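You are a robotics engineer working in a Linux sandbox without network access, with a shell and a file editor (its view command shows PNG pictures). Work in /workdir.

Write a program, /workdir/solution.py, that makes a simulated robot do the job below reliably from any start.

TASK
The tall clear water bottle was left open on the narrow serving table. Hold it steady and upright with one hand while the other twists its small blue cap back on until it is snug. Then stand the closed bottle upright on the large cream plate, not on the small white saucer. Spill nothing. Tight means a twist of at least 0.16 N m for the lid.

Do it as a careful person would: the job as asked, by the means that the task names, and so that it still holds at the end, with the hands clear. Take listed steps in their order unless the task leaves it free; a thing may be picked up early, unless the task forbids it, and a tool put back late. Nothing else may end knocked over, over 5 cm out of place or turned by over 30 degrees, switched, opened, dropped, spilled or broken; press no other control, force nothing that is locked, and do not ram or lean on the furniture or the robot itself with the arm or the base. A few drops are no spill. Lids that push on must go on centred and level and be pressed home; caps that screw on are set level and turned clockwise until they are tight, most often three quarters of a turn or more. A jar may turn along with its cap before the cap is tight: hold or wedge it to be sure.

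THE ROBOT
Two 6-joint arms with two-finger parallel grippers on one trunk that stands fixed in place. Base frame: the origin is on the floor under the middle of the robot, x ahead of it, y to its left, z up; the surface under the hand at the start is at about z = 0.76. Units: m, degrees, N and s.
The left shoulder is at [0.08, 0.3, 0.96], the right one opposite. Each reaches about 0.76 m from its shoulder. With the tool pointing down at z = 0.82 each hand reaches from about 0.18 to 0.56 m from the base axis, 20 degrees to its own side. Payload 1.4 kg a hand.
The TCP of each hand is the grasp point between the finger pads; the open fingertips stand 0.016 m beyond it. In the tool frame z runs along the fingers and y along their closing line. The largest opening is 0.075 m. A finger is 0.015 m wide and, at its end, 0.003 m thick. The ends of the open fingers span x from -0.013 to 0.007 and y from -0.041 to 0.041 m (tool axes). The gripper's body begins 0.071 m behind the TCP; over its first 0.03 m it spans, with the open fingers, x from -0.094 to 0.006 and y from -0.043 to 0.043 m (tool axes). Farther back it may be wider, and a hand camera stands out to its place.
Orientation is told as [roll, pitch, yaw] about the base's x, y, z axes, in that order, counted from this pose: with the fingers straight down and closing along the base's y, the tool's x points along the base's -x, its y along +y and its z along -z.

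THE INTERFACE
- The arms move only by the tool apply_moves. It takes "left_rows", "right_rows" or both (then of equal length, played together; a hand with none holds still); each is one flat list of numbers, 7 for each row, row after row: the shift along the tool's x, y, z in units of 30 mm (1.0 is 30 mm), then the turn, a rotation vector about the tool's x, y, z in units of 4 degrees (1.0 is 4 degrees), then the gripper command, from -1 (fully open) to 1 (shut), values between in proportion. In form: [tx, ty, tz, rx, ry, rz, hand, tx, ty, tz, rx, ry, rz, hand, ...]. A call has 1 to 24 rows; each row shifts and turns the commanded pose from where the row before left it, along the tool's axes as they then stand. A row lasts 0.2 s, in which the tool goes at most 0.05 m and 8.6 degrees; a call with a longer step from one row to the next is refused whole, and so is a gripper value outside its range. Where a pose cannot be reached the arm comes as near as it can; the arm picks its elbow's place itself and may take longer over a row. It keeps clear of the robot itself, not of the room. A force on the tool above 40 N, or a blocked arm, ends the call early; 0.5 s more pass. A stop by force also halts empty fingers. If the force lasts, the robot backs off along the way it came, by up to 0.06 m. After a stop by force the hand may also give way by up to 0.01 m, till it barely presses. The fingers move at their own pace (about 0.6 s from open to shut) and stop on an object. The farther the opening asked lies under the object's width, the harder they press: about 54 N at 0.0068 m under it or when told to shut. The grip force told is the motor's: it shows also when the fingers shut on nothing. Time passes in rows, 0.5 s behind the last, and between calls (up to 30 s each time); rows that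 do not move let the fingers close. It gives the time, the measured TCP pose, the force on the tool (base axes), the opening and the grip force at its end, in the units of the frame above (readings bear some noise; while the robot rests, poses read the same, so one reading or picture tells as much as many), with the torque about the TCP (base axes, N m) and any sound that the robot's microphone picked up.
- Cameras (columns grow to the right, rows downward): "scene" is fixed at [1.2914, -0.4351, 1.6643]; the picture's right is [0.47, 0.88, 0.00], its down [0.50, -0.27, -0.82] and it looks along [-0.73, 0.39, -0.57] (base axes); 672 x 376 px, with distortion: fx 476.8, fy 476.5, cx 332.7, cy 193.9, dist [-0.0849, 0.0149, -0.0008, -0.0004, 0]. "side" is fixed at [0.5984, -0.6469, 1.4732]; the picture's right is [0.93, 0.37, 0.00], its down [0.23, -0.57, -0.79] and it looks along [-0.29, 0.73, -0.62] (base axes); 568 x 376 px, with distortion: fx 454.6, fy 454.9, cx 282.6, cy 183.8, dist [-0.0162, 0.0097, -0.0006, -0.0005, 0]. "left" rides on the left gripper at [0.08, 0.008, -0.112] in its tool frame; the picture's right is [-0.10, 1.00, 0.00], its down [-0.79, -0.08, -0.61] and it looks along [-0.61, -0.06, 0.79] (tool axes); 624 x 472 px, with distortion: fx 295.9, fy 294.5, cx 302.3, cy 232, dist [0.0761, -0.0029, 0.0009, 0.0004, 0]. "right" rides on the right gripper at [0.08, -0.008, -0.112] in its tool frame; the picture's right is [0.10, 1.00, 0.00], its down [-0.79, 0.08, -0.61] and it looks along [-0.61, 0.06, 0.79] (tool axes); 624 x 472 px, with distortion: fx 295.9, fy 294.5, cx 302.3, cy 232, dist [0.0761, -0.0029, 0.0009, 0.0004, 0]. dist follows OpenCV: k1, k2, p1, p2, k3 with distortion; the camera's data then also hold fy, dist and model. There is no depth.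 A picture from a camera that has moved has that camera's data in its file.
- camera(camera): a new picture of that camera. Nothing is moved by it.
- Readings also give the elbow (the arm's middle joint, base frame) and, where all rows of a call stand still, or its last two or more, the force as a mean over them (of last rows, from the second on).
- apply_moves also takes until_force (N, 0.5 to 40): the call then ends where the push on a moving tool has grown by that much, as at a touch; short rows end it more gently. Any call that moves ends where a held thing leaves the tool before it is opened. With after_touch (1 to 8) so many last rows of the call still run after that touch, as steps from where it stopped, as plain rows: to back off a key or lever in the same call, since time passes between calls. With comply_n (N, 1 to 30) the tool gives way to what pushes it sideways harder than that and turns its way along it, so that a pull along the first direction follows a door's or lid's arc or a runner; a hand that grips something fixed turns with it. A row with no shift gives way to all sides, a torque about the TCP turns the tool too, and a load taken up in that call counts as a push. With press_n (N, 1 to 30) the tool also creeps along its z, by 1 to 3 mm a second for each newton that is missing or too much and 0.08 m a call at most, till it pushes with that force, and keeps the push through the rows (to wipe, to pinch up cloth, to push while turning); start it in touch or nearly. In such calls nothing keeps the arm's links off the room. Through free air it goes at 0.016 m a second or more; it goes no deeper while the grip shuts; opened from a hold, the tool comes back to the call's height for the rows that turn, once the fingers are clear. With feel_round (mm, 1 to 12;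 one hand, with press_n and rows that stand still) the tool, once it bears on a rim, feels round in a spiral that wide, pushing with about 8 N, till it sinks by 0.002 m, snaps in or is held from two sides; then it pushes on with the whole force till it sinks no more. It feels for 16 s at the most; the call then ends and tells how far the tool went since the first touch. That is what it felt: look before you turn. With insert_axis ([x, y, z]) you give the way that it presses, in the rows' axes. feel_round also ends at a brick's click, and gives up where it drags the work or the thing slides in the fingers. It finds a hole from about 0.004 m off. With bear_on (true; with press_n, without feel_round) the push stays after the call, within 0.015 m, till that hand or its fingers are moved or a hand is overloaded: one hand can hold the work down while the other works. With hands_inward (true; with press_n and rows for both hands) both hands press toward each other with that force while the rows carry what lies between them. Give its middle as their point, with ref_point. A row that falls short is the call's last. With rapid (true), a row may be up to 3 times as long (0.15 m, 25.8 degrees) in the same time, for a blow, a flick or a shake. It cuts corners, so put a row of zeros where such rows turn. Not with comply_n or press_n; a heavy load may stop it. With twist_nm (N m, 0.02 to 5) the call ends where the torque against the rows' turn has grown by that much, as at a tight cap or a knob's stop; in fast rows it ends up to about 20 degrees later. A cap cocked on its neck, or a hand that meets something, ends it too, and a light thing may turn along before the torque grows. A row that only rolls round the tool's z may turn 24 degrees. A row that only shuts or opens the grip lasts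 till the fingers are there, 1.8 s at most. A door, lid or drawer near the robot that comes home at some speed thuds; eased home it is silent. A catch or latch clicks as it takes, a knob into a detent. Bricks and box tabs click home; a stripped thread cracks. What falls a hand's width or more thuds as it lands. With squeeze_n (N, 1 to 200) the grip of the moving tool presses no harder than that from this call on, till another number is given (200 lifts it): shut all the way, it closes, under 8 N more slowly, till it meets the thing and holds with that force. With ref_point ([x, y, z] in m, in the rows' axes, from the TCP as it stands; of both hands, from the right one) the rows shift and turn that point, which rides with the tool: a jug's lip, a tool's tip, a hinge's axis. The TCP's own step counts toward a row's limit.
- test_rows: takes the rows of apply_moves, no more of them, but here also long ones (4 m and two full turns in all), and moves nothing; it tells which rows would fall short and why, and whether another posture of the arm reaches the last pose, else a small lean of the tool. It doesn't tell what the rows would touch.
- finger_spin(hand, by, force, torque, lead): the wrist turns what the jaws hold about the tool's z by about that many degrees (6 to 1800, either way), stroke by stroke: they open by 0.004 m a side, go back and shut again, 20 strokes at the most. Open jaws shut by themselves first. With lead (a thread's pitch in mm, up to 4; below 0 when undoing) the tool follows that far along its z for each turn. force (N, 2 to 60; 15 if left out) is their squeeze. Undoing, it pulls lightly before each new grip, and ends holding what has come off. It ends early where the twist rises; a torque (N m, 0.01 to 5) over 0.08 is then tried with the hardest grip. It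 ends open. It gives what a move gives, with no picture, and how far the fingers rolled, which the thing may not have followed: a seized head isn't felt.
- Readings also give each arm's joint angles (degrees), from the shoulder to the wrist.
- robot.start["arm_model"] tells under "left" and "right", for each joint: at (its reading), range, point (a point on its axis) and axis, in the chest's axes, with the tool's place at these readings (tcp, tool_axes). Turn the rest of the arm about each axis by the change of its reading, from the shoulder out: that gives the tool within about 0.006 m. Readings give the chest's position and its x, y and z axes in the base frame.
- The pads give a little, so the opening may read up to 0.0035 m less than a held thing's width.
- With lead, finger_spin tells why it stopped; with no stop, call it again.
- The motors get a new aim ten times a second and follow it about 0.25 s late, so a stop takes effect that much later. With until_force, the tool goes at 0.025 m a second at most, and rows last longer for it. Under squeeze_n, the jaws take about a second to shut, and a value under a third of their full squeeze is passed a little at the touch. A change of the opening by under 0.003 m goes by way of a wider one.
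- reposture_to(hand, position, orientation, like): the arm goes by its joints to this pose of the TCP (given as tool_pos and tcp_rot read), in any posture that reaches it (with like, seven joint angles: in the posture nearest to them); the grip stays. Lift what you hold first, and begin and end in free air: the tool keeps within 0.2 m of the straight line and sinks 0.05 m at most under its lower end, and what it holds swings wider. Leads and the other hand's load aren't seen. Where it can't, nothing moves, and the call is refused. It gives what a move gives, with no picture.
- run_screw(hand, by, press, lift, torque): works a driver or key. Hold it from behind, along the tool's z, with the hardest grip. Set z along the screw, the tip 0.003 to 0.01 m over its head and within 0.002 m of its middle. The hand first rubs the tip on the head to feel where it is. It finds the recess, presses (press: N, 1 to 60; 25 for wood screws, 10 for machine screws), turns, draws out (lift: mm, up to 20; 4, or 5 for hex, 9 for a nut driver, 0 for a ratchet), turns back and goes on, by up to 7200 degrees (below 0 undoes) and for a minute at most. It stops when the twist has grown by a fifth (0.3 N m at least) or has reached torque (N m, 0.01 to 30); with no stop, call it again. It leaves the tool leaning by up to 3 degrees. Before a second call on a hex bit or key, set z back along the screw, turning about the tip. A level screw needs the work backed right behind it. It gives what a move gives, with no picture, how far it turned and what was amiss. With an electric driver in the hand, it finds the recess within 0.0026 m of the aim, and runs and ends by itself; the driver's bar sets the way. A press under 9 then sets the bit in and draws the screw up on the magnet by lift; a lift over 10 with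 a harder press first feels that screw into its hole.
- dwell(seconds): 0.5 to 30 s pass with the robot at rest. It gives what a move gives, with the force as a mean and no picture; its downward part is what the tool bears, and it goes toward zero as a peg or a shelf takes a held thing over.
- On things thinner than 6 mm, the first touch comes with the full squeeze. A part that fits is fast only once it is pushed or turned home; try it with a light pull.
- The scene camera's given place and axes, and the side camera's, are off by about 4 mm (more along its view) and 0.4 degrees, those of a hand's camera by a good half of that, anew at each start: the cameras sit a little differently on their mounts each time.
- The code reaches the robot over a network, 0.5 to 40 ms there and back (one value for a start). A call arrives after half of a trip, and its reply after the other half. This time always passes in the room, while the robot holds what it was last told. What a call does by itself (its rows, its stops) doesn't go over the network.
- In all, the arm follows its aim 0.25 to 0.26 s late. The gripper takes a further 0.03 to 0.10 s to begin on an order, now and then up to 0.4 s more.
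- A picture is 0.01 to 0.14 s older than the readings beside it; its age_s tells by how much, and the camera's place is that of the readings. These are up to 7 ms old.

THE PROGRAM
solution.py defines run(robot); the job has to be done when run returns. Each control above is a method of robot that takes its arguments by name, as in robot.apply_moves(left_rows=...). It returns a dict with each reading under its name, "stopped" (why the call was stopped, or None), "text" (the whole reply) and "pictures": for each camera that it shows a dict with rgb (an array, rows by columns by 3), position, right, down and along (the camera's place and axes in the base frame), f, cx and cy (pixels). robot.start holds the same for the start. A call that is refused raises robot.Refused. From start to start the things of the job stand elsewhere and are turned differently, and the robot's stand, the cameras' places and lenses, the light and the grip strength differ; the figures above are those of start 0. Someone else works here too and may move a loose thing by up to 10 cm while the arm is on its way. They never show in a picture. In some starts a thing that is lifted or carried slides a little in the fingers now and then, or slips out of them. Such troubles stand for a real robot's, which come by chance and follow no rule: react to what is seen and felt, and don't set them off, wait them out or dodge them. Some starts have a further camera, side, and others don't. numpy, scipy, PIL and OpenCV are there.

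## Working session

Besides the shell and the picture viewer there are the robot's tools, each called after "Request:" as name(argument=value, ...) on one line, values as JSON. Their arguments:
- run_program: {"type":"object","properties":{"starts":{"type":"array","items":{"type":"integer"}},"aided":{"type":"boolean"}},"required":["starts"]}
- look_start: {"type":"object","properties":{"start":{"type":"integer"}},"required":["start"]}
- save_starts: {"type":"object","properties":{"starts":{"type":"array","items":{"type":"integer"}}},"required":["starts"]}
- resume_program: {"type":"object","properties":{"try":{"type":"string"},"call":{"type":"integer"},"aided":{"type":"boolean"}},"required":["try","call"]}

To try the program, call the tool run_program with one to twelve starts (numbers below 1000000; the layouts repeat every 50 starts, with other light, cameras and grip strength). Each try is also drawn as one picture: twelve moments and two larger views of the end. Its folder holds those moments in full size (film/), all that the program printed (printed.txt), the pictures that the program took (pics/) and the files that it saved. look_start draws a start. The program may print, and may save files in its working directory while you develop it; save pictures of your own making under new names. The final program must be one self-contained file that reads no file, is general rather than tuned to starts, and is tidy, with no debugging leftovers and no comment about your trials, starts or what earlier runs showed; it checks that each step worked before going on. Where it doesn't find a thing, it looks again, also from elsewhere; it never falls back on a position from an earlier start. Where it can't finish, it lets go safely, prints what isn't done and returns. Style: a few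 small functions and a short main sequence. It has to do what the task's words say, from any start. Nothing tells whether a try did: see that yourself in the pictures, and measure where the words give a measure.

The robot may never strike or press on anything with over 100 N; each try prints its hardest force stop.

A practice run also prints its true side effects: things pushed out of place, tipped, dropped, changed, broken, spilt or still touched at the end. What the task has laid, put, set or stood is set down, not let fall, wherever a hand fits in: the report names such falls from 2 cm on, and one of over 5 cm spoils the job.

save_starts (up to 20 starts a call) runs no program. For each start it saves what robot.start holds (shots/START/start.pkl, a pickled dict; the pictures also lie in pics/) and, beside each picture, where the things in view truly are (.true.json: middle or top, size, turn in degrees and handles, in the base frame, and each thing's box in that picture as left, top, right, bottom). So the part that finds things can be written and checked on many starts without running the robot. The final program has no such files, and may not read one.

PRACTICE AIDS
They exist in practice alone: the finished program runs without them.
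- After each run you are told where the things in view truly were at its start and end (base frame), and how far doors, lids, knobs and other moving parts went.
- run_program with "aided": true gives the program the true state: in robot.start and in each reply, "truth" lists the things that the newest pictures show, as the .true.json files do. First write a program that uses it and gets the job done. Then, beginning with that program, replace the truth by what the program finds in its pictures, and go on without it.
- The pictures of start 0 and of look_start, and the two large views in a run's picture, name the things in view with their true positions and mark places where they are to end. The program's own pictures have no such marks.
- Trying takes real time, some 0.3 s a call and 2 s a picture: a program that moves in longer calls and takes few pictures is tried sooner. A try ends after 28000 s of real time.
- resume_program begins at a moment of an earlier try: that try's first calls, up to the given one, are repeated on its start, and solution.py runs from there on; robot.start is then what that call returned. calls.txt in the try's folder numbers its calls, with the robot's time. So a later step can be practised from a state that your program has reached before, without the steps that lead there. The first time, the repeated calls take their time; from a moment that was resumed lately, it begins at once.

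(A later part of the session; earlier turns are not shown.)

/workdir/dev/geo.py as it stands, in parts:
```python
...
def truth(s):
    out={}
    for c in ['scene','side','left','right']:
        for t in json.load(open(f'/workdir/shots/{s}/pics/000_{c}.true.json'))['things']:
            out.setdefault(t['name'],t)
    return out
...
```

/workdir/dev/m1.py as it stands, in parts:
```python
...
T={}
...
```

```bash
cd /workdir/dev; cat e6.py t10.py t8.py geo.py mont.py show.py crop.py e4.py; ls ../runs; cat ../runs/011_start133/printed.txt; cat ../runs/011_start133/calls.txt | head -70
```

```text
def run(robot):
    robot.start.update(robot.dwell(seconds=.5))
    L=Arm(robot,'left');L.grip=1
    p0,r0=L.pos,L.rot
    def sh(tag,ok): print(tag,'' if ok else 'STOP',fmt((L.pos-p0)*1e3,0),'lag',round(np.linalg.norm(L.aim-L.pos)*1e3),round(np.linalg.norm(angles(L.aim_rot@L.rot.T)),1),SPY.T['water bottle']['centre'][2],SPY.T['water bottle']['tilt'])
    for load,lift in ((4.4,.03),(5.5,.03),(4.4,.02)):
        L.load=load;sh(f'one {load}',L.move(p0+lift*UP,r0,speed=.05))
        sh('side',L.move(p0+lift*UP+.03*heading(L.bearing(p0)+90),r0,speed=.05))
        sh('tiny',L.move(p0+lift*UP+.033*heading(L.bearing(p0)+90),r0,speed=.05))
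        L.load=0;sh('down',L.move(p0,r0,speed=.05))
    for load in (2,3,4,4.5,5,5.5,6,6.5):
        L.load=load;ok=L.move(p0,r0,speed=.05);sh(f'step {load}',ok)
        if not ok: break
    L.load=0;sh('down',L.move(p0,r0,speed=.05))
    for load in (4,5):
        L.load=load;sh(f'jump {load}',L.move(p0,r0,speed=.05))
        L.load=0;sh('down',L.move(p0,r0,speed=.05))
from lib import *
ims=[];lab=[]
D=[(run,t,r) for run in runs('011*') for t,c,r in log(run) if t=='run' and c=='right']+[(run,t,r) for run in runs('008*') for t,c,r in log(run) if t=='over' and c=='right' and run[9:] in('24','28','33','0')]
for run,t,r in D:
    v=View(r['pictures']['right']);b=np.array([x for x in r['truth'] if x['name']=='water bottle'][0]['centre'])+.1065*UP
    p,s=fit(v,neck_open,np.r_[b,0,0],.03,.03,.03,count=3000)
    ims.append(draw(v,[(curves(v,neck_open,p),(0,255,0))],around(v,p[:3]-.01*UP,45),S=4,gamma=.8,rad=1.2));lab.append(f'{run[9:]} {s:.2f} {fmt((p[:3]-b)*1e3,0)}')
mont(ims,'o.png',4,400,lab)
from lib import *
class Rb: pass
def aims(run):
    C,st=pickle.load(open(f'/workdir/runs/{run}/calls.pkl','rb'));rb=Rb();rb.start=st
    A={n:Arm(rb,n) for n in('left','right')}
    for n,who,name,k,r in C:
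        for a in A.values():
            if a.name+'_rows' in k:
                for row in np.array(k[a.name+'_rows']).reshape(-1,7):
                    a.aim=a.aim+a.aim_rot@row[:3]*.03;a.aim_rot=a.aim_rot@turn(row[3:6]*4)
                a.read(r); yield n,who,a,k,r
                if r['stopped']: a.aim,a.aim_rot=a.pos,a.rot
if __name__=='__main__':
  for run in runs('011*'):
    for n,who,a,k,r in aims(run):
        if who in('carry','set_down') and np.linalg.norm(a.aim-a.pos)>.02:
            J=a.chain(a.posture(a.pos,a.rot)[0])[2];s=J@(J[2]*4.4/JOINT_STIFFNESS)
            print(run[9:],n,who[:3],a.name[0],'r',round(apart(a.pos,a.base),2),'lag',round(np.linalg.norm(a.aim-a.pos)*1e3),round(np.linalg.norm(angles(a.aim_rot@a.rot.T)),1),'model',round(np.linalg.norm(s[:3])*1e3),round(np.degrees(np.linalg.norm(s[3:])),1),'STOP' if r['stopped'] else '')
import json,pickle,numpy as np,cv2
def truth(s):
    out={}
    for c in ['scene','side','left','right']:
        for t in json.load(open(f'/workdir/shots/{s}/pics/000_{c}.true.json'))['things']:
            out.setdefault(t['name'],t)
    return out
def start(s): return pickle.load(open(f'/workdir/shots/{s}/start.pkl','rb'))
def axes(p): return np.array([p['right'],p['down'],p['along']],float)
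def proj(p,X):
    c=(np.atleast_2d(X)-p['position'])@axes(p).T
    x,y=c[:,0]/c[:,2],c[:,1]/c[:,2];r2=x*x+y*y;k1,k2,p1,p2,k3=p['dist']
    g=1+k1*r2+k2*r2*r2+k3*r2**3
    return np.c_[p['f']*(x*g+2*p1*x*y+p2*(r2+2*x*x))+p['cx'],p['fy']*(y*g+p1*(r2+2*y*y)+2*p2*x*y)+p['cy']]
def circ(c,r,n=48):
    a=np.linspace(0,2*np.pi,n,endpoint=False);return np.array(c)+r*np.c_[np.cos(a),np.sin(a),0*a]
def draw(im,uv,col=(0,255,0),s=1):
    for u,v in uv:
        if abs(u)<5000 and abs(v)<5000: cv2.circle(im,(int(((u+.5)*s-.5)*16),int(((v+.5)*s-.5)*16)),12,col,-1,cv2.LINE_AA,4)
def overlay(p,things,s=1):
    im=cv2.resize(p['rgb'][:,:,::-1].copy(),None,fx=s,fy=s,interpolation=cv2.INTER_CUBIC)
    for t in things:
        c=t['centre']
        if t['name']=='water bottle':
            for h,r in[(0,.03),(.06,.032),(.11,.032),(.213,.014)]: draw(im,proj(p,circ([c[0],c[1],t['foot_top_z'][0]+h],r)),s=s)
        if t['name']=='lid': draw(im,proj(p,circ([c[0],c[1],t['foot_top_z'][1]],.016)),s=s)
        if t['name']=='side plate': draw(im,proj(p,circ([c[0],c[1],.78],.1)),s=s)
    return im
import sys,cv2,numpy as np
def mont(files,out,cols,w=None,labels=None):
    ims=[cv2.imread(f) if isinstance(f,str) else f for f in files]
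    w=w or max(i.shape[1] for i in ims)
    ims=[cv2.resize(i,(w,int(i.shape[0]*w/i.shape[1])),interpolation=cv2.INTER_AREA if i.shape[1]>w else cv2.INTER_CUBIC) for i in ims]
    h=max(i.shape[0] for i in ims)
    rows=(len(ims)+cols-1)//cols
    M=np.zeros((rows*h,cols*w,3),np.uint8)
    for k,i in enumerate(ims):
        r,c=divmod(k,cols)
        M[r*h:r*h+i.shape[0],c*w:(c+1)*w]=i
        if labels: cv2.putText(M,str(labels[k]),(c*w+4,r*h+16),0,0.55,(0,255,0),1,cv2.LINE_AA)
    cv2.imwrite(out,M)
if __name__=='__main__':
    out=sys.argv[1];cols=int(sys.argv[2]);w=int(sys.argv[3]);fs=sys.argv[4:]
    mont(fs,out,cols,w,[f[-28:] for f in fs])
import sys,pickle; sys.path.insert(0,'/workdir/dev')
from mont import mont
run=sys.argv[1]; cols=int(sys.argv[2]); w=int(sys.argv[3]); sel=sys.argv[4:]
L=pickle.load(open(f'{run}/log.pkl','rb'))
idx=[i for i in range(len(L)) if not sel or str(i) in sel or L[i][0] in sel]
print([(i,L[i][0],L[i][1]) for i in range(len(L))])
mont([L[i][2]['pictures'][L[i][1]]['rgb'][:,:,::-1].copy() for i in idx],'/workdir/dev/o.png',cols,w,[f'{i} {L[i][0]} {L[i][1]}' for i in idx])
import sys,pickle; sys.path.insert(0,'/workdir/dev')
from mont import mont
import cv2
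run=sys.argv[1]; cols=int(sys.argv[2]); x0,y0,x1,y1=map(int,sys.argv[3].split(',')); w=int(sys.argv[4]); sel=sys.argv[5:]
L=pickle.load(open(f'{run}/log.pkl','rb'))
idx=[i for i in range(len(L)) if not sel or str(i) in sel or L[i][0] in sel]
mont([L[i][2]['pictures'][L[i][1]]['rgb'][y0:y1,x0:x1,::-1].copy() for i in idx],'/workdir/dev/o.png',cols,w,[f'{i} {L[i][0]} {L[i][1]}' for i in idx])
HOLD_Z=.85;HOLD_PITCH=17
def side_pose(L,p,z,back):
    best=None
    for off in (0,15,-15,30,-30,45,-45,55,-55):
        yaw=L.bearing(p)+off;R=facing(yaw,HOLD_PITCH)
        s=min(L.slack(at_height(p,z)-d*heading(yaw),R) for d in (0,back))
        if s>6: return yaw
def carry(L,p,yaw,lift,R0,yaw0):
    L.move(at_height(L.aim,L.aim[2]+lift),speed=.05)
    L.move(at_height(p,L.aim[2]),turn([0,0,yaw-yaw0])@R0,speed=.1)
def main(robot):
    R=Arm(robot,'right');L=Arm(robot,'left')
    for t in robot.start['truth']:T[t['name']]=t
    tr('start')
    for A in(R,L):
        A.move(at_height(A.pos,1.03),facing(A.bearing(A.pos),65));A.move(A.polar(.26,0,1.08),facing(0,65))
    for c,A in(('scene',None),('side',None),('left',L),('right',R)):
        if c in robot.start['pictures']: snap(robot,c,'survey',A)
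    tr('survey')
    b,c,p=tb(),tc(),tp()
    if side_pose(L,b,HOLD_Z,.11) is None:
        yaw=R.bearing(b);O=facing(yaw,55)
        R.reach(at_height(b,1.05)-.06*heading(yaw),O);snap(robot,'right','neckfar',R);tr('neckfar');b=tb()
        R.reach(at_height(b,1.0)-.03*heading(yaw),O);snap(robot,'right','necknear',R)
        R.reach(at_height(b,.962)-.004*heading(yaw),O,speed=.05);snap(robot,'right','neckin',R)
        R.fingers(1,squeeze_n=35);show(R,'neck');snap(robot,'right','neckgrip',R);tr('neckgrip')
        for s in np.arange(0,1,.05):
            g=b+s*(p-b)
            if apart(g,L.base)<.64 and apart(g,c)>.09:break
        z=R.aim[2]
        R.move(R.aim+.04*UP,speed=.05);show(R,'lift');snap(robot,'right','necklift',R);tr('necklift')
        yaw=R.bearing(g);R.move(at_height(g,R.aim[2])-.004*heading(yaw),facing(yaw,55),speed=.1);show(R,'carried');snap(robot,'right','neckcarried',R);tr('carried')
        R.move(at_height(R.aim,z-.002),speed=.03);show(R,'down');R.fingers(-1);snap(robot,'right','neckfree',R);tr('free')
        R.move(at_height(R.aim,1.04)-.05*heading(yaw));R.move(R.polar(.26,0,1.08),facing(0,65))
        b=tb()
    yaw=side_pose(L,b,HOLD_Z,.11);u=heading(yaw);O=facing(yaw,HOLD_PITCH);print('yaw',yaw,L.bearing(b))
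    L.move(at_height(b,1.05)-.11*u,facing(yaw,50));snap(robot,'left','bhigh',L);tr('bhigh');b=tb()
    L.move(at_height(b,.95)-.11*u,facing(yaw,25));snap(robot,'left','bmid',L)
    L.reach(at_height(b,HOLD_Z+.015)-.11*u,O);snap(robot,'left','b11',L);tr('b11');b=tb()
    L.reach(at_height(b,HOLD_Z)-.06*u,O);snap(robot,'left','b6',L)
    L.reach(at_height(b,HOLD_Z)-.03*u,O,speed=.05);snap(robot,'left','b3',L)
    L.reach(at_height(b,HOLD_Z),O,speed=.05);snap(robot,'left','b0',L);tr('b0')
    L.fingers(1,squeeze_n=40);show(L,'grip');snap(robot,'left','bgrip',L);tr('grip')
    z=L.aim[2];O=L.rot;yaw0=yaw
    c=tc();cy=R.bearing(c)
    def clear(g): return (g-R.base)@heading(cy+90)>.15
    work=R.polar(.345,22,0)
    def put(g):
        y=side_pose(L,g,HOLD_Z,0)
        carry(L,g,y,.035,O,yaw0);show(L,'carried');snap(robot,'left','bcarried',L);tr('carried')
        L.move(at_height(L.aim,z),speed=.03);show(L,'lowered');L.settle(at_height(g,z),turn([0,0,y-yaw0])@O,tolerance=.003,tries=2);show(L,'settled')
    atwork=False
    if clear(work) and apart(work,c)>.15: put(work);atwork=True
    elif not clear(b):
        for s in np.arange(0,1,.05):
            g=b+s*(p-b)
            if clear(g):break
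        put(g)
    pitch=next(q for q in(90,75,60,50,45) if R.slack(at_height(c,.776),facing(cy,q))>5 and R.slack(at_height(c,.83),facing(cy,q))>3)
    print('pitch',pitch);C=facing(cy,pitch);G=.008*C[:,2]
    R.move(at_height(c,1.0)-.05*heading(cy),facing(cy,min(pitch,65)));snap(robot,'right','caphigh',R);tr('caphigh');c=tc()
    R.reach(at_height(c-G,.83),C);snap(robot,'right','cap5',R);c=tc()
    R.reach(at_height(c-G,.795),C);snap(robot,'right','cap2',R)
    for i in range(8):
        R.move(R.aim-.005*UP,speed=.025)
        if R.pos[2]-R.aim[2]>.006:break
    show(R,'table');R.move(R.aim+.004*UP)
    R.fingers(1,squeeze_n=25);show(R,'capgrip');snap(robot,'right','capgrip',R);tr('capgrip')
    R.move(R.aim+.03*UP,speed=.06);snap(robot,'right','caplift',R);tr('caplift');print('cap-tcp',fmt(R.rot.T@(tc()-R.pos)))
    R.move(R.polar(.32,min(cy,-5),.90),facing(min(cy,-5),pitch));
    if not atwork: put(work)
    C=facing(22,pitch);G=.008*C[:,2]
    R.move(R.polar(.32,-5,1.0),facing(-5,pitch))
    snap(robot,'right','wait',R);tr('wait')
    g=at_height(work-G,1.003)
    R.reach(g-.04*heading(22),C);snap(robot,'right','near',R);tr('near');print('cap-tcp',fmt(R.rot.T@(tc()-R.pos)))
    R.reach(g,C);snap(robot,'right','over',R);tr('over')
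    for c in('scene','side'):
        if c in robot.start['pictures']: snap(robot,c,'over')
def run(robot):
    try: main(robot)
    finally: pickle.dump(LOG,open('log.pkl','wb'))
004_start5
005_start5
006_start5
007_start5
008_start0
008_start13
008_start2
008_start24
008_start28
008_start33
009_start50
009_start51
009_start52
009_start53
009_start54
009_start55
009_start56
009_start57
009_start58
009_start59
009_start60
009_start61
010_start63
010_start67
010_start74
010_start76
010_start78
010_start94
010_start96
010_start98
011_start102
011_start105
011_start128
011_start133
012_start133
[18 p6 34s] survey [-0.000,-0.003,-0.106] [0.008,-0.006,-0.006] [0.001,-0.001,-0.010]
[23 p9 39s] hover [0.533,-0.112,0.760] [0.528,-0.107,0.866]
[28 p10 46s] first 0.745 [0.521,-0.126,0.791] [0.100,5.100]
[32 p11 51s] close 0.786 [0.518,-0.124,0.790] [-2.600,6.600]
[35 p12 53s] close 0.707 [0.510,-0.117,0.785] [1.900,3.700]
[40 p12 59s] before B[0.528,-0.107,0.866]t0 C[0.480,-0.204,0.766]t0y-90.0
[41 p12 61s] grip 0.064 [0.513,-0.110,0.878] B[0.527,-0.108,0.867]t0 C[0.480,-0.204,0.766]t0y-90.0
[41 p12 61s] plan [0.490,-0.140,0.760] [0.490,-0.050,0.760]
  TEXT 43 carry 65.9 stopped in row 5 (left hand): the arm was blocked; the commanded pose is now the measured one ['stops so far: 1', 'stopped in row 5 (left hand): the arm was blocked; the commanded pose is now the measured one']
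[43 p12 66s] lifted [-0.003,0.003,-0.027] B[0.523,-0.105,0.868]t4 C[0.480,-0.204,0.766]t0y-90.0
  TEXT 44 carry 68.4 None ['stops so far: 1']
[44 p12 68s] carried [0.011,-0.012,0.020] B[0.513,-0.062,0.913]t6 C[0.480,-0.204,0.766]t0y-90.0
  TEXT 45 set_down 71.4 stopped in row 9 (left hand): the arm was blocked; the commanded pose is now the measured one ['stops so far: 2', 'stopped in row 9 (left hand): the arm was blocked; the commanded pose is now the measured one']
  TEXT 46 set_down 72.6 None ['stops so far: 2']
[46 p12 73s] down [0.490,-0.050,0.875] [0.003,-0.006,0.005] [-1.400,-1.200,-0.100] B[0.505,-0.055,0.867]t2 C[0.480,-0.204,0.766]t0y-90.0
  TEXT 47 take_cap 73.6 None ['stops so far: 2']
  TEXT 48 take_cap 77.5 None ['stops so far: 2']
[49 p13 78s] cap hover 66 [0.484,-0.200,0.760] [0.480,-0.204,0.766]
  TEXT 50 take_cap 79.7 None ['stops so far: 2']
  TEXT 51 take_cap 80.5 None ['stops so far: 2']
[52 p14 80s] cap 0.973 [0.483,-0.200,0.757]
  TEXT 53 take_cap 82.0 None ['stops so far: 2']
  TEXT 54 take_cap 82.7 None ['stops so far: 2']
[55 p15 83s] cap 0.965 [0.481,-0.201,0.757]
  TEXT 56 take_cap 83.8 None ['stops so far: 2']
  TEXT 57 take_cap 84.5 None ['stops so far: 2']
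[58 p16 84s] cap 0.96 [0.482,-0.201,0.757]
  TEXT 59 take_cap 85.8 None ['stops so far: 2']
  TEXT 60 take_cap 86.5 None ['stops so far: 2']
  TEXT 61 take_cap 87.7 None ['stops so far: 2']
[61 p16 88s] cap low [0.000,0.001,0.004] B[0.505,-0.054,0.867]t2 C[0.480,-0.204,0.766]t0y-90.0
  TEXT 62 take_cap 92.9 None ['stops so far: 2']
[63 p17 93s] cap grip 0.03 B[0.505,-0.054,0.867]t1 C[0.479,-0.199,0.767]t0y-88.0
  TEXT 64 take_cap 95.0 None ['stops so far: 2']
  TEXT 65 run 98.1 None ['stops so far: 2']
  TEXT 66 run 99.9 None ['stops so far: 2']
  TEXT 67 carry 103.2 stopped in row 10 (left hand): the arm was blocked; the commanded pose is now the measured one ['stops so far: 3', 'stopped in row 10 (left hand): the arm was blocked; the commanded pose is now the measured one']
  TEXT 68 carry 106.8 None ['stops so far: 3']
[68 p17 107s] lifted [0.009,-0.006,0.020] B[0.511,-0.055,0.913]t4 C[0.367,-0.351,1.005]t1y-110.0
  TEXT 69 carry 109.2 None ['stops so far: 3']
[69 p17 109s] carried [0.010,-0.006,0.044] B[0.515,-0.144,0.937]t6 C[0.367,-0.351,1.005]t1y-110.0
  TEXT 70 set_down 111.7 None ['stops so far: 3']
  TEXT 71 set_down 116.0 None ['stops so far: 3']
[71 p17 116s] down [0.490,-0.140,0.875] [0.000,0.001,0.005] [-0.100,-0.700,0.000] B[0.505,-0.136,0.867]t1 C[0.367,-0.351,1.005]t1y-110.0
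  TEXT 72 run 117.4 None ['stops so far: 3']
[73 p18 117s] wait [0.490,-0.139,0.880] B[0.505,-0.136,0.867]t1 C[0.437,-0.332,1.007]t1y-105.0
  TEXT 74 run 120.9 None ['stops so far: 3']
  TEXT 75 run 121.7 None ['stops so far: 3']
  TEXT 76 run 122.6 None ['stops so far: 3']
  TEXT 77 run 123.4 None ['stops so far: 3']
[78 p19 123s] over [-0.001,0.000,0.000] B[0.505,-0.136,0.867]t1 C[0.487,-0.142,1.005]t1y-80.0
1 2.4 s apply_moves
2 3.8 s apply_moves
3 6.1 s apply_moves
4 7.5 s apply_moves
5 7.5 s camera
6 7.5 s camera
7 10.2 s apply_moves
8 10.3 s camera
9 12.8 s apply_moves
10 12.8 s camera
11 14.8 s apply_moves
12 14.9 s camera
13 17.9 s apply_moves
14 17.9 s camera
15 20.9 s apply_moves
16 20.9 s camera
17 32.7 s apply_moves
18 33.5 s apply_moves
19 34.4 s apply_moves
20 39.4 s apply_moves
21 39.4 s camera
22 39.5 s camera
23 39.5 s camera
24 44.2 s apply_moves
25 44.9 s apply_moves
26 45.7 s apply_moves
27 46.4 s apply_moves
28 46.5 s camera
29 49.2 s apply_moves
30 49.9 s apply_moves
31 50.6 s apply_moves
32 50.7 s camera
33 52.2 s apply_moves
34 53.0 s apply_moves
35 53.0 s camera
36 54.9 s apply_moves
37 55.6 s apply_moves
38 57.3 s apply_moves
39 58.0 s apply_moves
40 58.8 s apply_moves
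41 60.8 s apply_moves
42 63.8 s apply_moves
43 65.9 s apply_moves
44 68.4 s apply_moves
45 71.4 s apply_moves
46 72.6 s apply_moves
47 73.6 s apply_moves
48 77.5 s apply_moves
49 77.6 s camera
50 79.7 s apply_moves
51 80.5 s apply_moves
52 80.5 s camera
53 82.0 s apply_moves
54 82.7 s apply_moves
55 82.7 s camera
56 83.8 s apply_moves
57 84.5 s apply_moves
58 84.6 s camera
59 85.8 s apply_moves
60 86.5 s apply_moves
61 87.7 s apply_moves
62 92.9 s apply_moves
63 93.0 s camera
64 95.0 s apply_moves
65 98.1 s apply_moves
66 99.9 s apply_moves
67 103.2 s apply_moves
68 106.8 s apply_moves
69 109.2 s apply_moves
70 111.7 s apply_moves
```

```bash
cd /workdir/dev; for s in 105 102 128; do echo == $s; cat ../runs/011_start$s/printed.txt; done; ls ../runs/011_start105; cat ../runs/012*/printed.txt
```

```text
== 105
[18 p6 34s] survey [0.007,-0.003,-0.106] [-0.004,-0.005,-0.006] [-0.004,-0.006,-0.010]
[23 p9 40s] hover [0.353,-0.181,0.760] [0.349,-0.174,0.866]
[26 p10 46s] first 0.848 [0.347,-0.176,0.773] [-0.900,-2.300]
[30 p11 50s] close 0.831 [0.346,-0.180,0.774] [-2.100,-0.200]
[33 p12 53s] close 0.856 [0.345,-0.181,0.774] [-2.000,1.200]
[38 p12 59s] before B[0.349,-0.174,0.866]t0 C[0.409,-0.290,0.766]t0y-90.0
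[39 p12 61s] grip 0.064 [0.343,-0.178,0.866] B[0.349,-0.174,0.866]t0 C[0.409,-0.290,0.766]t0y-90.0
[39 p12 61s] plan [0.364,-0.148,0.760] [0.364,-0.148,0.760]
[41 p12 65s] lifted [0.005,-0.006,0.002] B[0.352,-0.181,0.896]t1 C[0.409,-0.290,0.766]t0y-90.0
[42 p12 66s] carried [0.004,-0.009,0.002] B[0.370,-0.153,0.894]t1 C[0.409,-0.290,0.766]t0y-90.0
[44 p12 73s] down [0.364,-0.148,0.864] [0.000,-0.003,0.004] [-0.800,-0.500,0.200] B[0.367,-0.147,0.867]t1 C[0.409,-0.290,0.766]t0y-90.0
[47 p13 76s] cap hover 82 [0.413,-0.296,0.760] [0.409,-0.290,0.766]
[51 p14 80s] cap 0.969 [0.412,-0.294,0.756]
[54 p15 82s] cap 0.965 [0.411,-0.292,0.758]
[59 p16 85s] cap 0.964 [0.411,-0.292,0.758]
[64 p16 90s] cap low [-0.000,-0.000,0.002] B[0.367,-0.147,0.867]t1 C[0.409,-0.290,0.766]t0y-90.0
[66 p17 94s] cap grip 0.031 B[0.367,-0.147,0.867]t1 C[0.409,-0.295,0.767]t0y-90.0
[71 p18 101s] wait [0.364,-0.151,0.868] B[0.367,-0.147,0.867]t1 C[0.319,-0.293,1.011]t1y-89.0
[74 p19 104s] over [-0.001,-0.000,-0.000] B[0.367,-0.147,0.867]t1 C[0.358,-0.154,1.007]t1y-64.0
== 102
[18 p6 34s] survey [-0.005,-0.005,-0.106] [-0.009,-0.011,-0.006] [0.004,-0.004,-0.010]
[23 p9 38s] hover [0.502,-0.283,0.760] [0.504,-0.282,0.866]
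[26 p10 44s] first 0.836 [0.495,-0.283,0.763] [2.000,-3.100]
[29 p11 47s] close 0.824 [0.495,-0.282,0.762] [2.600,-2.600]
[33 p12 51s] close 0.812 [0.495,-0.282,0.761] [2.800,-2.300]
[39 p12 58s] before B[0.504,-0.282,0.866]t0 C[0.630,-0.293,0.766]t0y-90.0
[40 p12 59s] grip 0.063 [0.499,-0.285,0.854] B[0.505,-0.283,0.867]t1 C[0.630,-0.293,0.766]t0y-90.0
[42 p12 63s] lifted [0.003,-0.001,-0.001] B[0.508,-0.283,0.894]t0 C[0.630,-0.293,0.766]t0y-90.0
[43 p12 67s] carried [0.006,0.001,0.012] B[0.530,-0.117,0.907]t2 C[0.630,-0.293,0.766]t0y-90.0
[45 p12 73s] down [0.520,-0.119,0.851] [0.002,0.001,0.003] [0.300,-0.700,0.300] B[0.528,-0.117,0.867]t1 C[0.630,-0.293,0.766]t0y-90.0
[47 p12 77s] passed B[0.529,-0.117,0.866]t0 C[0.630,-0.293,0.766]t0y-90.0
[54 p15 89s] hover [0.536,-0.117,0.760] [0.529,-0.117,0.866]
[57 p16 94s] first 0.759 [0.535,-0.128,0.787] [-5.400,3.700]
[60 p17 98s] close 0.811 [0.531,-0.126,0.786] [-4.500,3.100]
[63 p18 101s] close 0.818 [0.527,-0.126,0.783] [-2.800,2.500]
[68 p19 105s] close 0.83 [0.528,-0.127,0.786] [-3.800,2.500]
[74 p19 111s] before B[0.529,-0.117,0.866]t0 C[0.630,-0.293,0.766]t0y-90.0
[75 p19 113s] grip 0.063 [0.521,-0.123,0.877] B[0.530,-0.116,0.867]t1 C[0.630,-0.293,0.766]t0y-90.0
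[75 p19 113s] plan [0.498,-0.129,0.760] [0.498,-0.129,0.760]
[77 p19 118s] lifted [0.006,-0.005,0.000] B[0.535,-0.120,0.893]t1 C[0.630,-0.293,0.766]t0y-90.0
[78 p19 119s] carried [0.009,-0.006,0.004] B[0.515,-0.127,0.897]t1 C[0.630,-0.293,0.766]t0y-90.0
[80 p19 126s] down [0.498,-0.129,0.875] [0.002,-0.002,0.003] [-0.500,-0.500,0.100] B[0.509,-0.123,0.867]t1 C[0.630,-0.293,0.766]t0y-90.0
[83 p20 131s] cap hover 66 [0.631,-0.293,0.760] [0.630,-0.293,0.766]
[86 p21 134s] cap 0.965 [0.632,-0.292,0.759]
[90 p22 137s] cap 0.96 [0.633,-0.293,0.758]
[94 p23 140s] cap 0.957 [0.633,-0.294,0.758]
[99 p23 144s] cap low [-0.000,-0.000,0.003] B[0.508,-0.122,0.867]t1 C[0.630,-0.293,0.766]t0y-90.0
[101 p24 148s] cap grip 0.031 B[0.508,-0.122,0.867]t1 C[0.630,-0.285,0.767]t0y-91.0
[106 p25 157s] wait [0.500,-0.131,0.878] B[0.508,-0.122,0.867]t1 C[0.448,-0.327,1.010]t1y-95.0
[110 p26 162s] over [-0.000,-0.001,0.000] B[0.508,-0.122,0.867]t1 C[0.496,-0.134,1.008]t2y-70.0
== 128
[18 p6 37s] survey [0.012,0.006,-0.106] [0.009,0.003,-0.006] [0.003,0.002,-0.010]
[23 p9 40s] hover [0.553,-0.498,0.760] [0.543,-0.504,0.866]
[28 p10 48s] first 0.813 [0.539,-0.498,0.727] [4.800,-1.100]
[33 p11 53s] close 0.844 [0.544,-0.501,0.728] [5.400,-1.700]
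[38 p12 58s] close 0.774 [0.547,-0.500,0.732] [5.100,-1.600]
[43 p12 64s] before B[0.543,-0.504,0.866]t0 C[0.480,-0.587,0.766]t0y-90.0
[44 p12 65s] grip 0.062 [0.556,-0.502,0.824] B[0.543,-0.505,0.867]t1 C[0.480,-0.587,0.766]t0y-90.0
[46 p12 69s] lifted [0.005,-0.003,-0.000] B[0.546,-0.507,0.895]t1 C[0.480,-0.587,0.766]t0y-90.0
[48 p12 78s] carried [0.008,0.001,0.002] B[0.472,-0.172,0.898]t1 C[0.480,-0.587,0.766]t0y-90.0
[50 p12 84s] down [0.480,-0.174,0.821] [0.003,-0.001,0.003] [0.000,-0.800,-0.200] B[0.468,-0.174,0.867]t1 C[0.480,-0.587,0.766]t0y-90.0
[52 p12 88s] passed B[0.469,-0.173,0.866]t0 C[0.480,-0.587,0.766]t0y-90.0
[60 p15 101s] hover [0.484,-0.173,0.760] [0.469,-0.173,0.866]
[63 p16 106s] first 0.705 [0.464,-0.163,0.754] [3.400,-3.200]
[67 p17 111s] close 0.735 [0.465,-0.167,0.756] [1.700,-1.300]
[72 p18 115s] close 0.75 [0.468,-0.170,0.757] [1.000,-0.300]
[78 p18 122s] before B[0.470,-0.173,0.866]t0 C[0.480,-0.587,0.766]t0y-90.0
[79 p18 124s] grip 0.063 [0.471,-0.169,0.850] B[0.467,-0.176,0.867]t0 C[0.480,-0.587,0.766]t0y-90.0
[79 p18 124s] plan [0.450,-0.200,0.760] [0.450,-0.200,0.760]
[81 p18 128s] lifted [0.006,-0.005,-0.001] B[0.471,-0.181,0.892]t1 C[0.480,-0.587,0.766]t0y-90.0
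[82 p18 130s] carried [0.008,-0.005,0.017] B[0.452,-0.211,0.910]t3 C[0.480,-0.587,0.766]t0y-90.0
[84 p18 137s] down [0.450,-0.200,0.847] [0.001,-0.001,0.004] [-0.400,-0.500,0.000] B[0.448,-0.207,0.867]t1 C[0.480,-0.587,0.766]t0y-90.0
[87 p19 142s] cap hover 74 [0.471,-0.573,0.760] [0.480,-0.587,0.766]
[90 p20 144s] cap 0.903 [0.479,-0.575,0.746]
[95 p21 148s] cap 0.741 [0.489,-0.578,0.742]
[100 p22 152s] cap 0.717 [0.491,-0.579,0.742]
[105 p22 157s] cap low [0.001,-0.002,0.011] B[0.448,-0.206,0.867]t1 C[0.480,-0.587,0.766]t0y-90.0
[107 p23 161s] cap grip 0.03 B[0.448,-0.206,0.867]t1 C[0.477,-0.591,0.767]t0y-90.0
[112 p24 170s] wait [0.451,-0.201,0.851] B[0.448,-0.206,0.867]t0 C[0.364,-0.360,1.014]t1y-66.0
[117 p25 176s] over [0.001,0.001,0.000] B[0.448,-0.206,0.867]t0 C[0.437,-0.198,0.998]t1y-41.0
calls.pkl
calls.txt
film
film.png
log.pkl
pics
printed.txt
solution.py
  TEXT 2 run 65.9 stopped in row 13 (left hand): the arm was blocked; the commanded pose is now the measured one []
one 4.4 STOP [-2.,2.,2.] lag 0 0.0 0.867 3
  TEXT 3 run 70.0 stopped in row 14 (left hand): the arm was blocked; the commanded pose is now the measured one []
side STOP [12.,25.,1.] lag 0 0.0 0.868 4
  TEXT 4 run 73.8 stopped in row 13 (left hand): the arm was blocked; the commanded pose is now the measured one []
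tiny STOP [16.,28.,2.] lag 0 0.0 0.868 3
down  [5.,3.,1.] lag 7 1.0 0.867 1
  TEXT 6 run 79.8 stopped in row 15 (left hand): the arm was blocked; the commanded pose is now the measured one []
one 5.5 STOP [3.,1.,19.] lag 0 0.0 0.883 0
  TEXT 7 run 83.7 stopped in row 13 (left hand): the arm was blocked; the commanded pose is now the measured one []
side STOP [19.,18.,22.] lag 0 0.0 0.887 1
  TEXT 8 run 87.3 stopped in row 12 (left hand): the arm was blocked; the commanded pose is now the measured one []
tiny STOP [22.,23.,21.] lag 0 0.0 0.886 1
down  [5.,4.,1.] lag 6 0.5 0.867 1
  TEXT 10 run 92.6 stopped in row 11 (left hand): the arm was blocked; the commanded pose is now the measured one []
one 4.4 STOP [0.,4.,2.] lag 0 0.0 0.867 2
  TEXT 11 run 96.1 stopped in row 12 (left hand): the arm was blocked; the commanded pose is now the measured one []
side STOP [15.,22.,2.] lag 0 0.0 0.867 2
  TEXT 12 run 99.5 stopped in row 11 (left hand): the arm was blocked; the commanded pose is now the measured one []
tiny STOP [18.,26.,2.] lag 0 0.0 0.867 2
down  [3.,5.,2.] lag 6 0.8 0.867 1
step 2  [5.,1.,10.] lag 15 2.1 0.874 2
  TEXT 15 run 103.9 stopped in row 2 (left hand): the arm was blocked; the commanded pose is now the measured one []
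step 3 STOP [2.,3.,0.] lag 0 0.0 0.867 0
down  [1.,2.,0.] lag 2 0.5 0.867 0
  TEXT 17 run 107.5 stopped in row 8 (left hand): the arm was blocked; the commanded pose is now the measured one []
jump 4 STOP [-1.,-0.,-0.] lag 0 0.0 0.867 0
down  [0.,1.,-0.] lag 1 0.1 0.867 0
  TEXT 19 run 111.4 stopped in row 10 (left hand): the arm was blocked; the commanded pose is now the measured one []
jump 5 STOP [2.,1.,-0.] lag 0 0.0 0.867 1
down  [1.,0.,-0.] lag 1 0.2 0.867 1
```

```bash
cd /workdir/dev; ls ../shots | wc -l; timeout 100 python -c "
import geo,collections,numpy as np
N=collections.defaultdict(list)
for s in range(50):
    try: T=geo.truth(s)
    except Exception as e: print(s,e); continue
    for n,t in T.items(): N[n].append((s,t))
for n,l in N.items():
    print(n,len(l),{k:v for k,v in l[0][1].items() if k not in('box','name')})
    print('   z',np.round(np.percentile([t['centre'][2] for s,t in l if 'centre' in t],[0,50,100]),3) if 'centre' in l[0][1] else '')
"
```

```text
60
water bottle 50 {'centre': [0.449, -0.039, 0.866], 'size': [0.064, 0.064, 0.213], 'yaw': -11.0, 'tilt': 0, 'foot_top_z': [0.76, 0.973]}
   z [0.866 0.866 0.866]
side plate 50 {'centre': [0.448, 0.275, 0.77], 'size': [0.2, 0.197, 0.02], 'yaw': -150.0, 'tilt': 0, 'foot_top_z': [0.76, 0.78]}
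   z [0.77 0.77 0.77]
lid 50 {'centre': [0.48, -0.221, 0.766], 'size': [0.032, 0.032, 0.013], 'yaw': -90.0, 'tilt': 0, 'foot_top_z': [0.76, 0.773]}
   z [0.766 0.766 0.766]
cloth napkin 25 {'centre': [0.823, -0.251, 0.768], 'corners': [[0.91, -0.104, 0.775], [0.733, -0.028, 0.761], [0.746, -0.41, 0.782], [0.847, -0.434, 0.768]], 'top_z': 0.794}
   z [0.768 0.768 0.768]
paper tissue 3 {'centre': [0.498, 0.655, 0.763], 'corners': [[0.536, 0.732, 0.771], [0.483, 0.741, 0.763], [0.437, 0.588, 0.765], [0.539, 0.573, 0.769]], 'top_z': 0.772}
   z [0.763 0.763 0.763]
```

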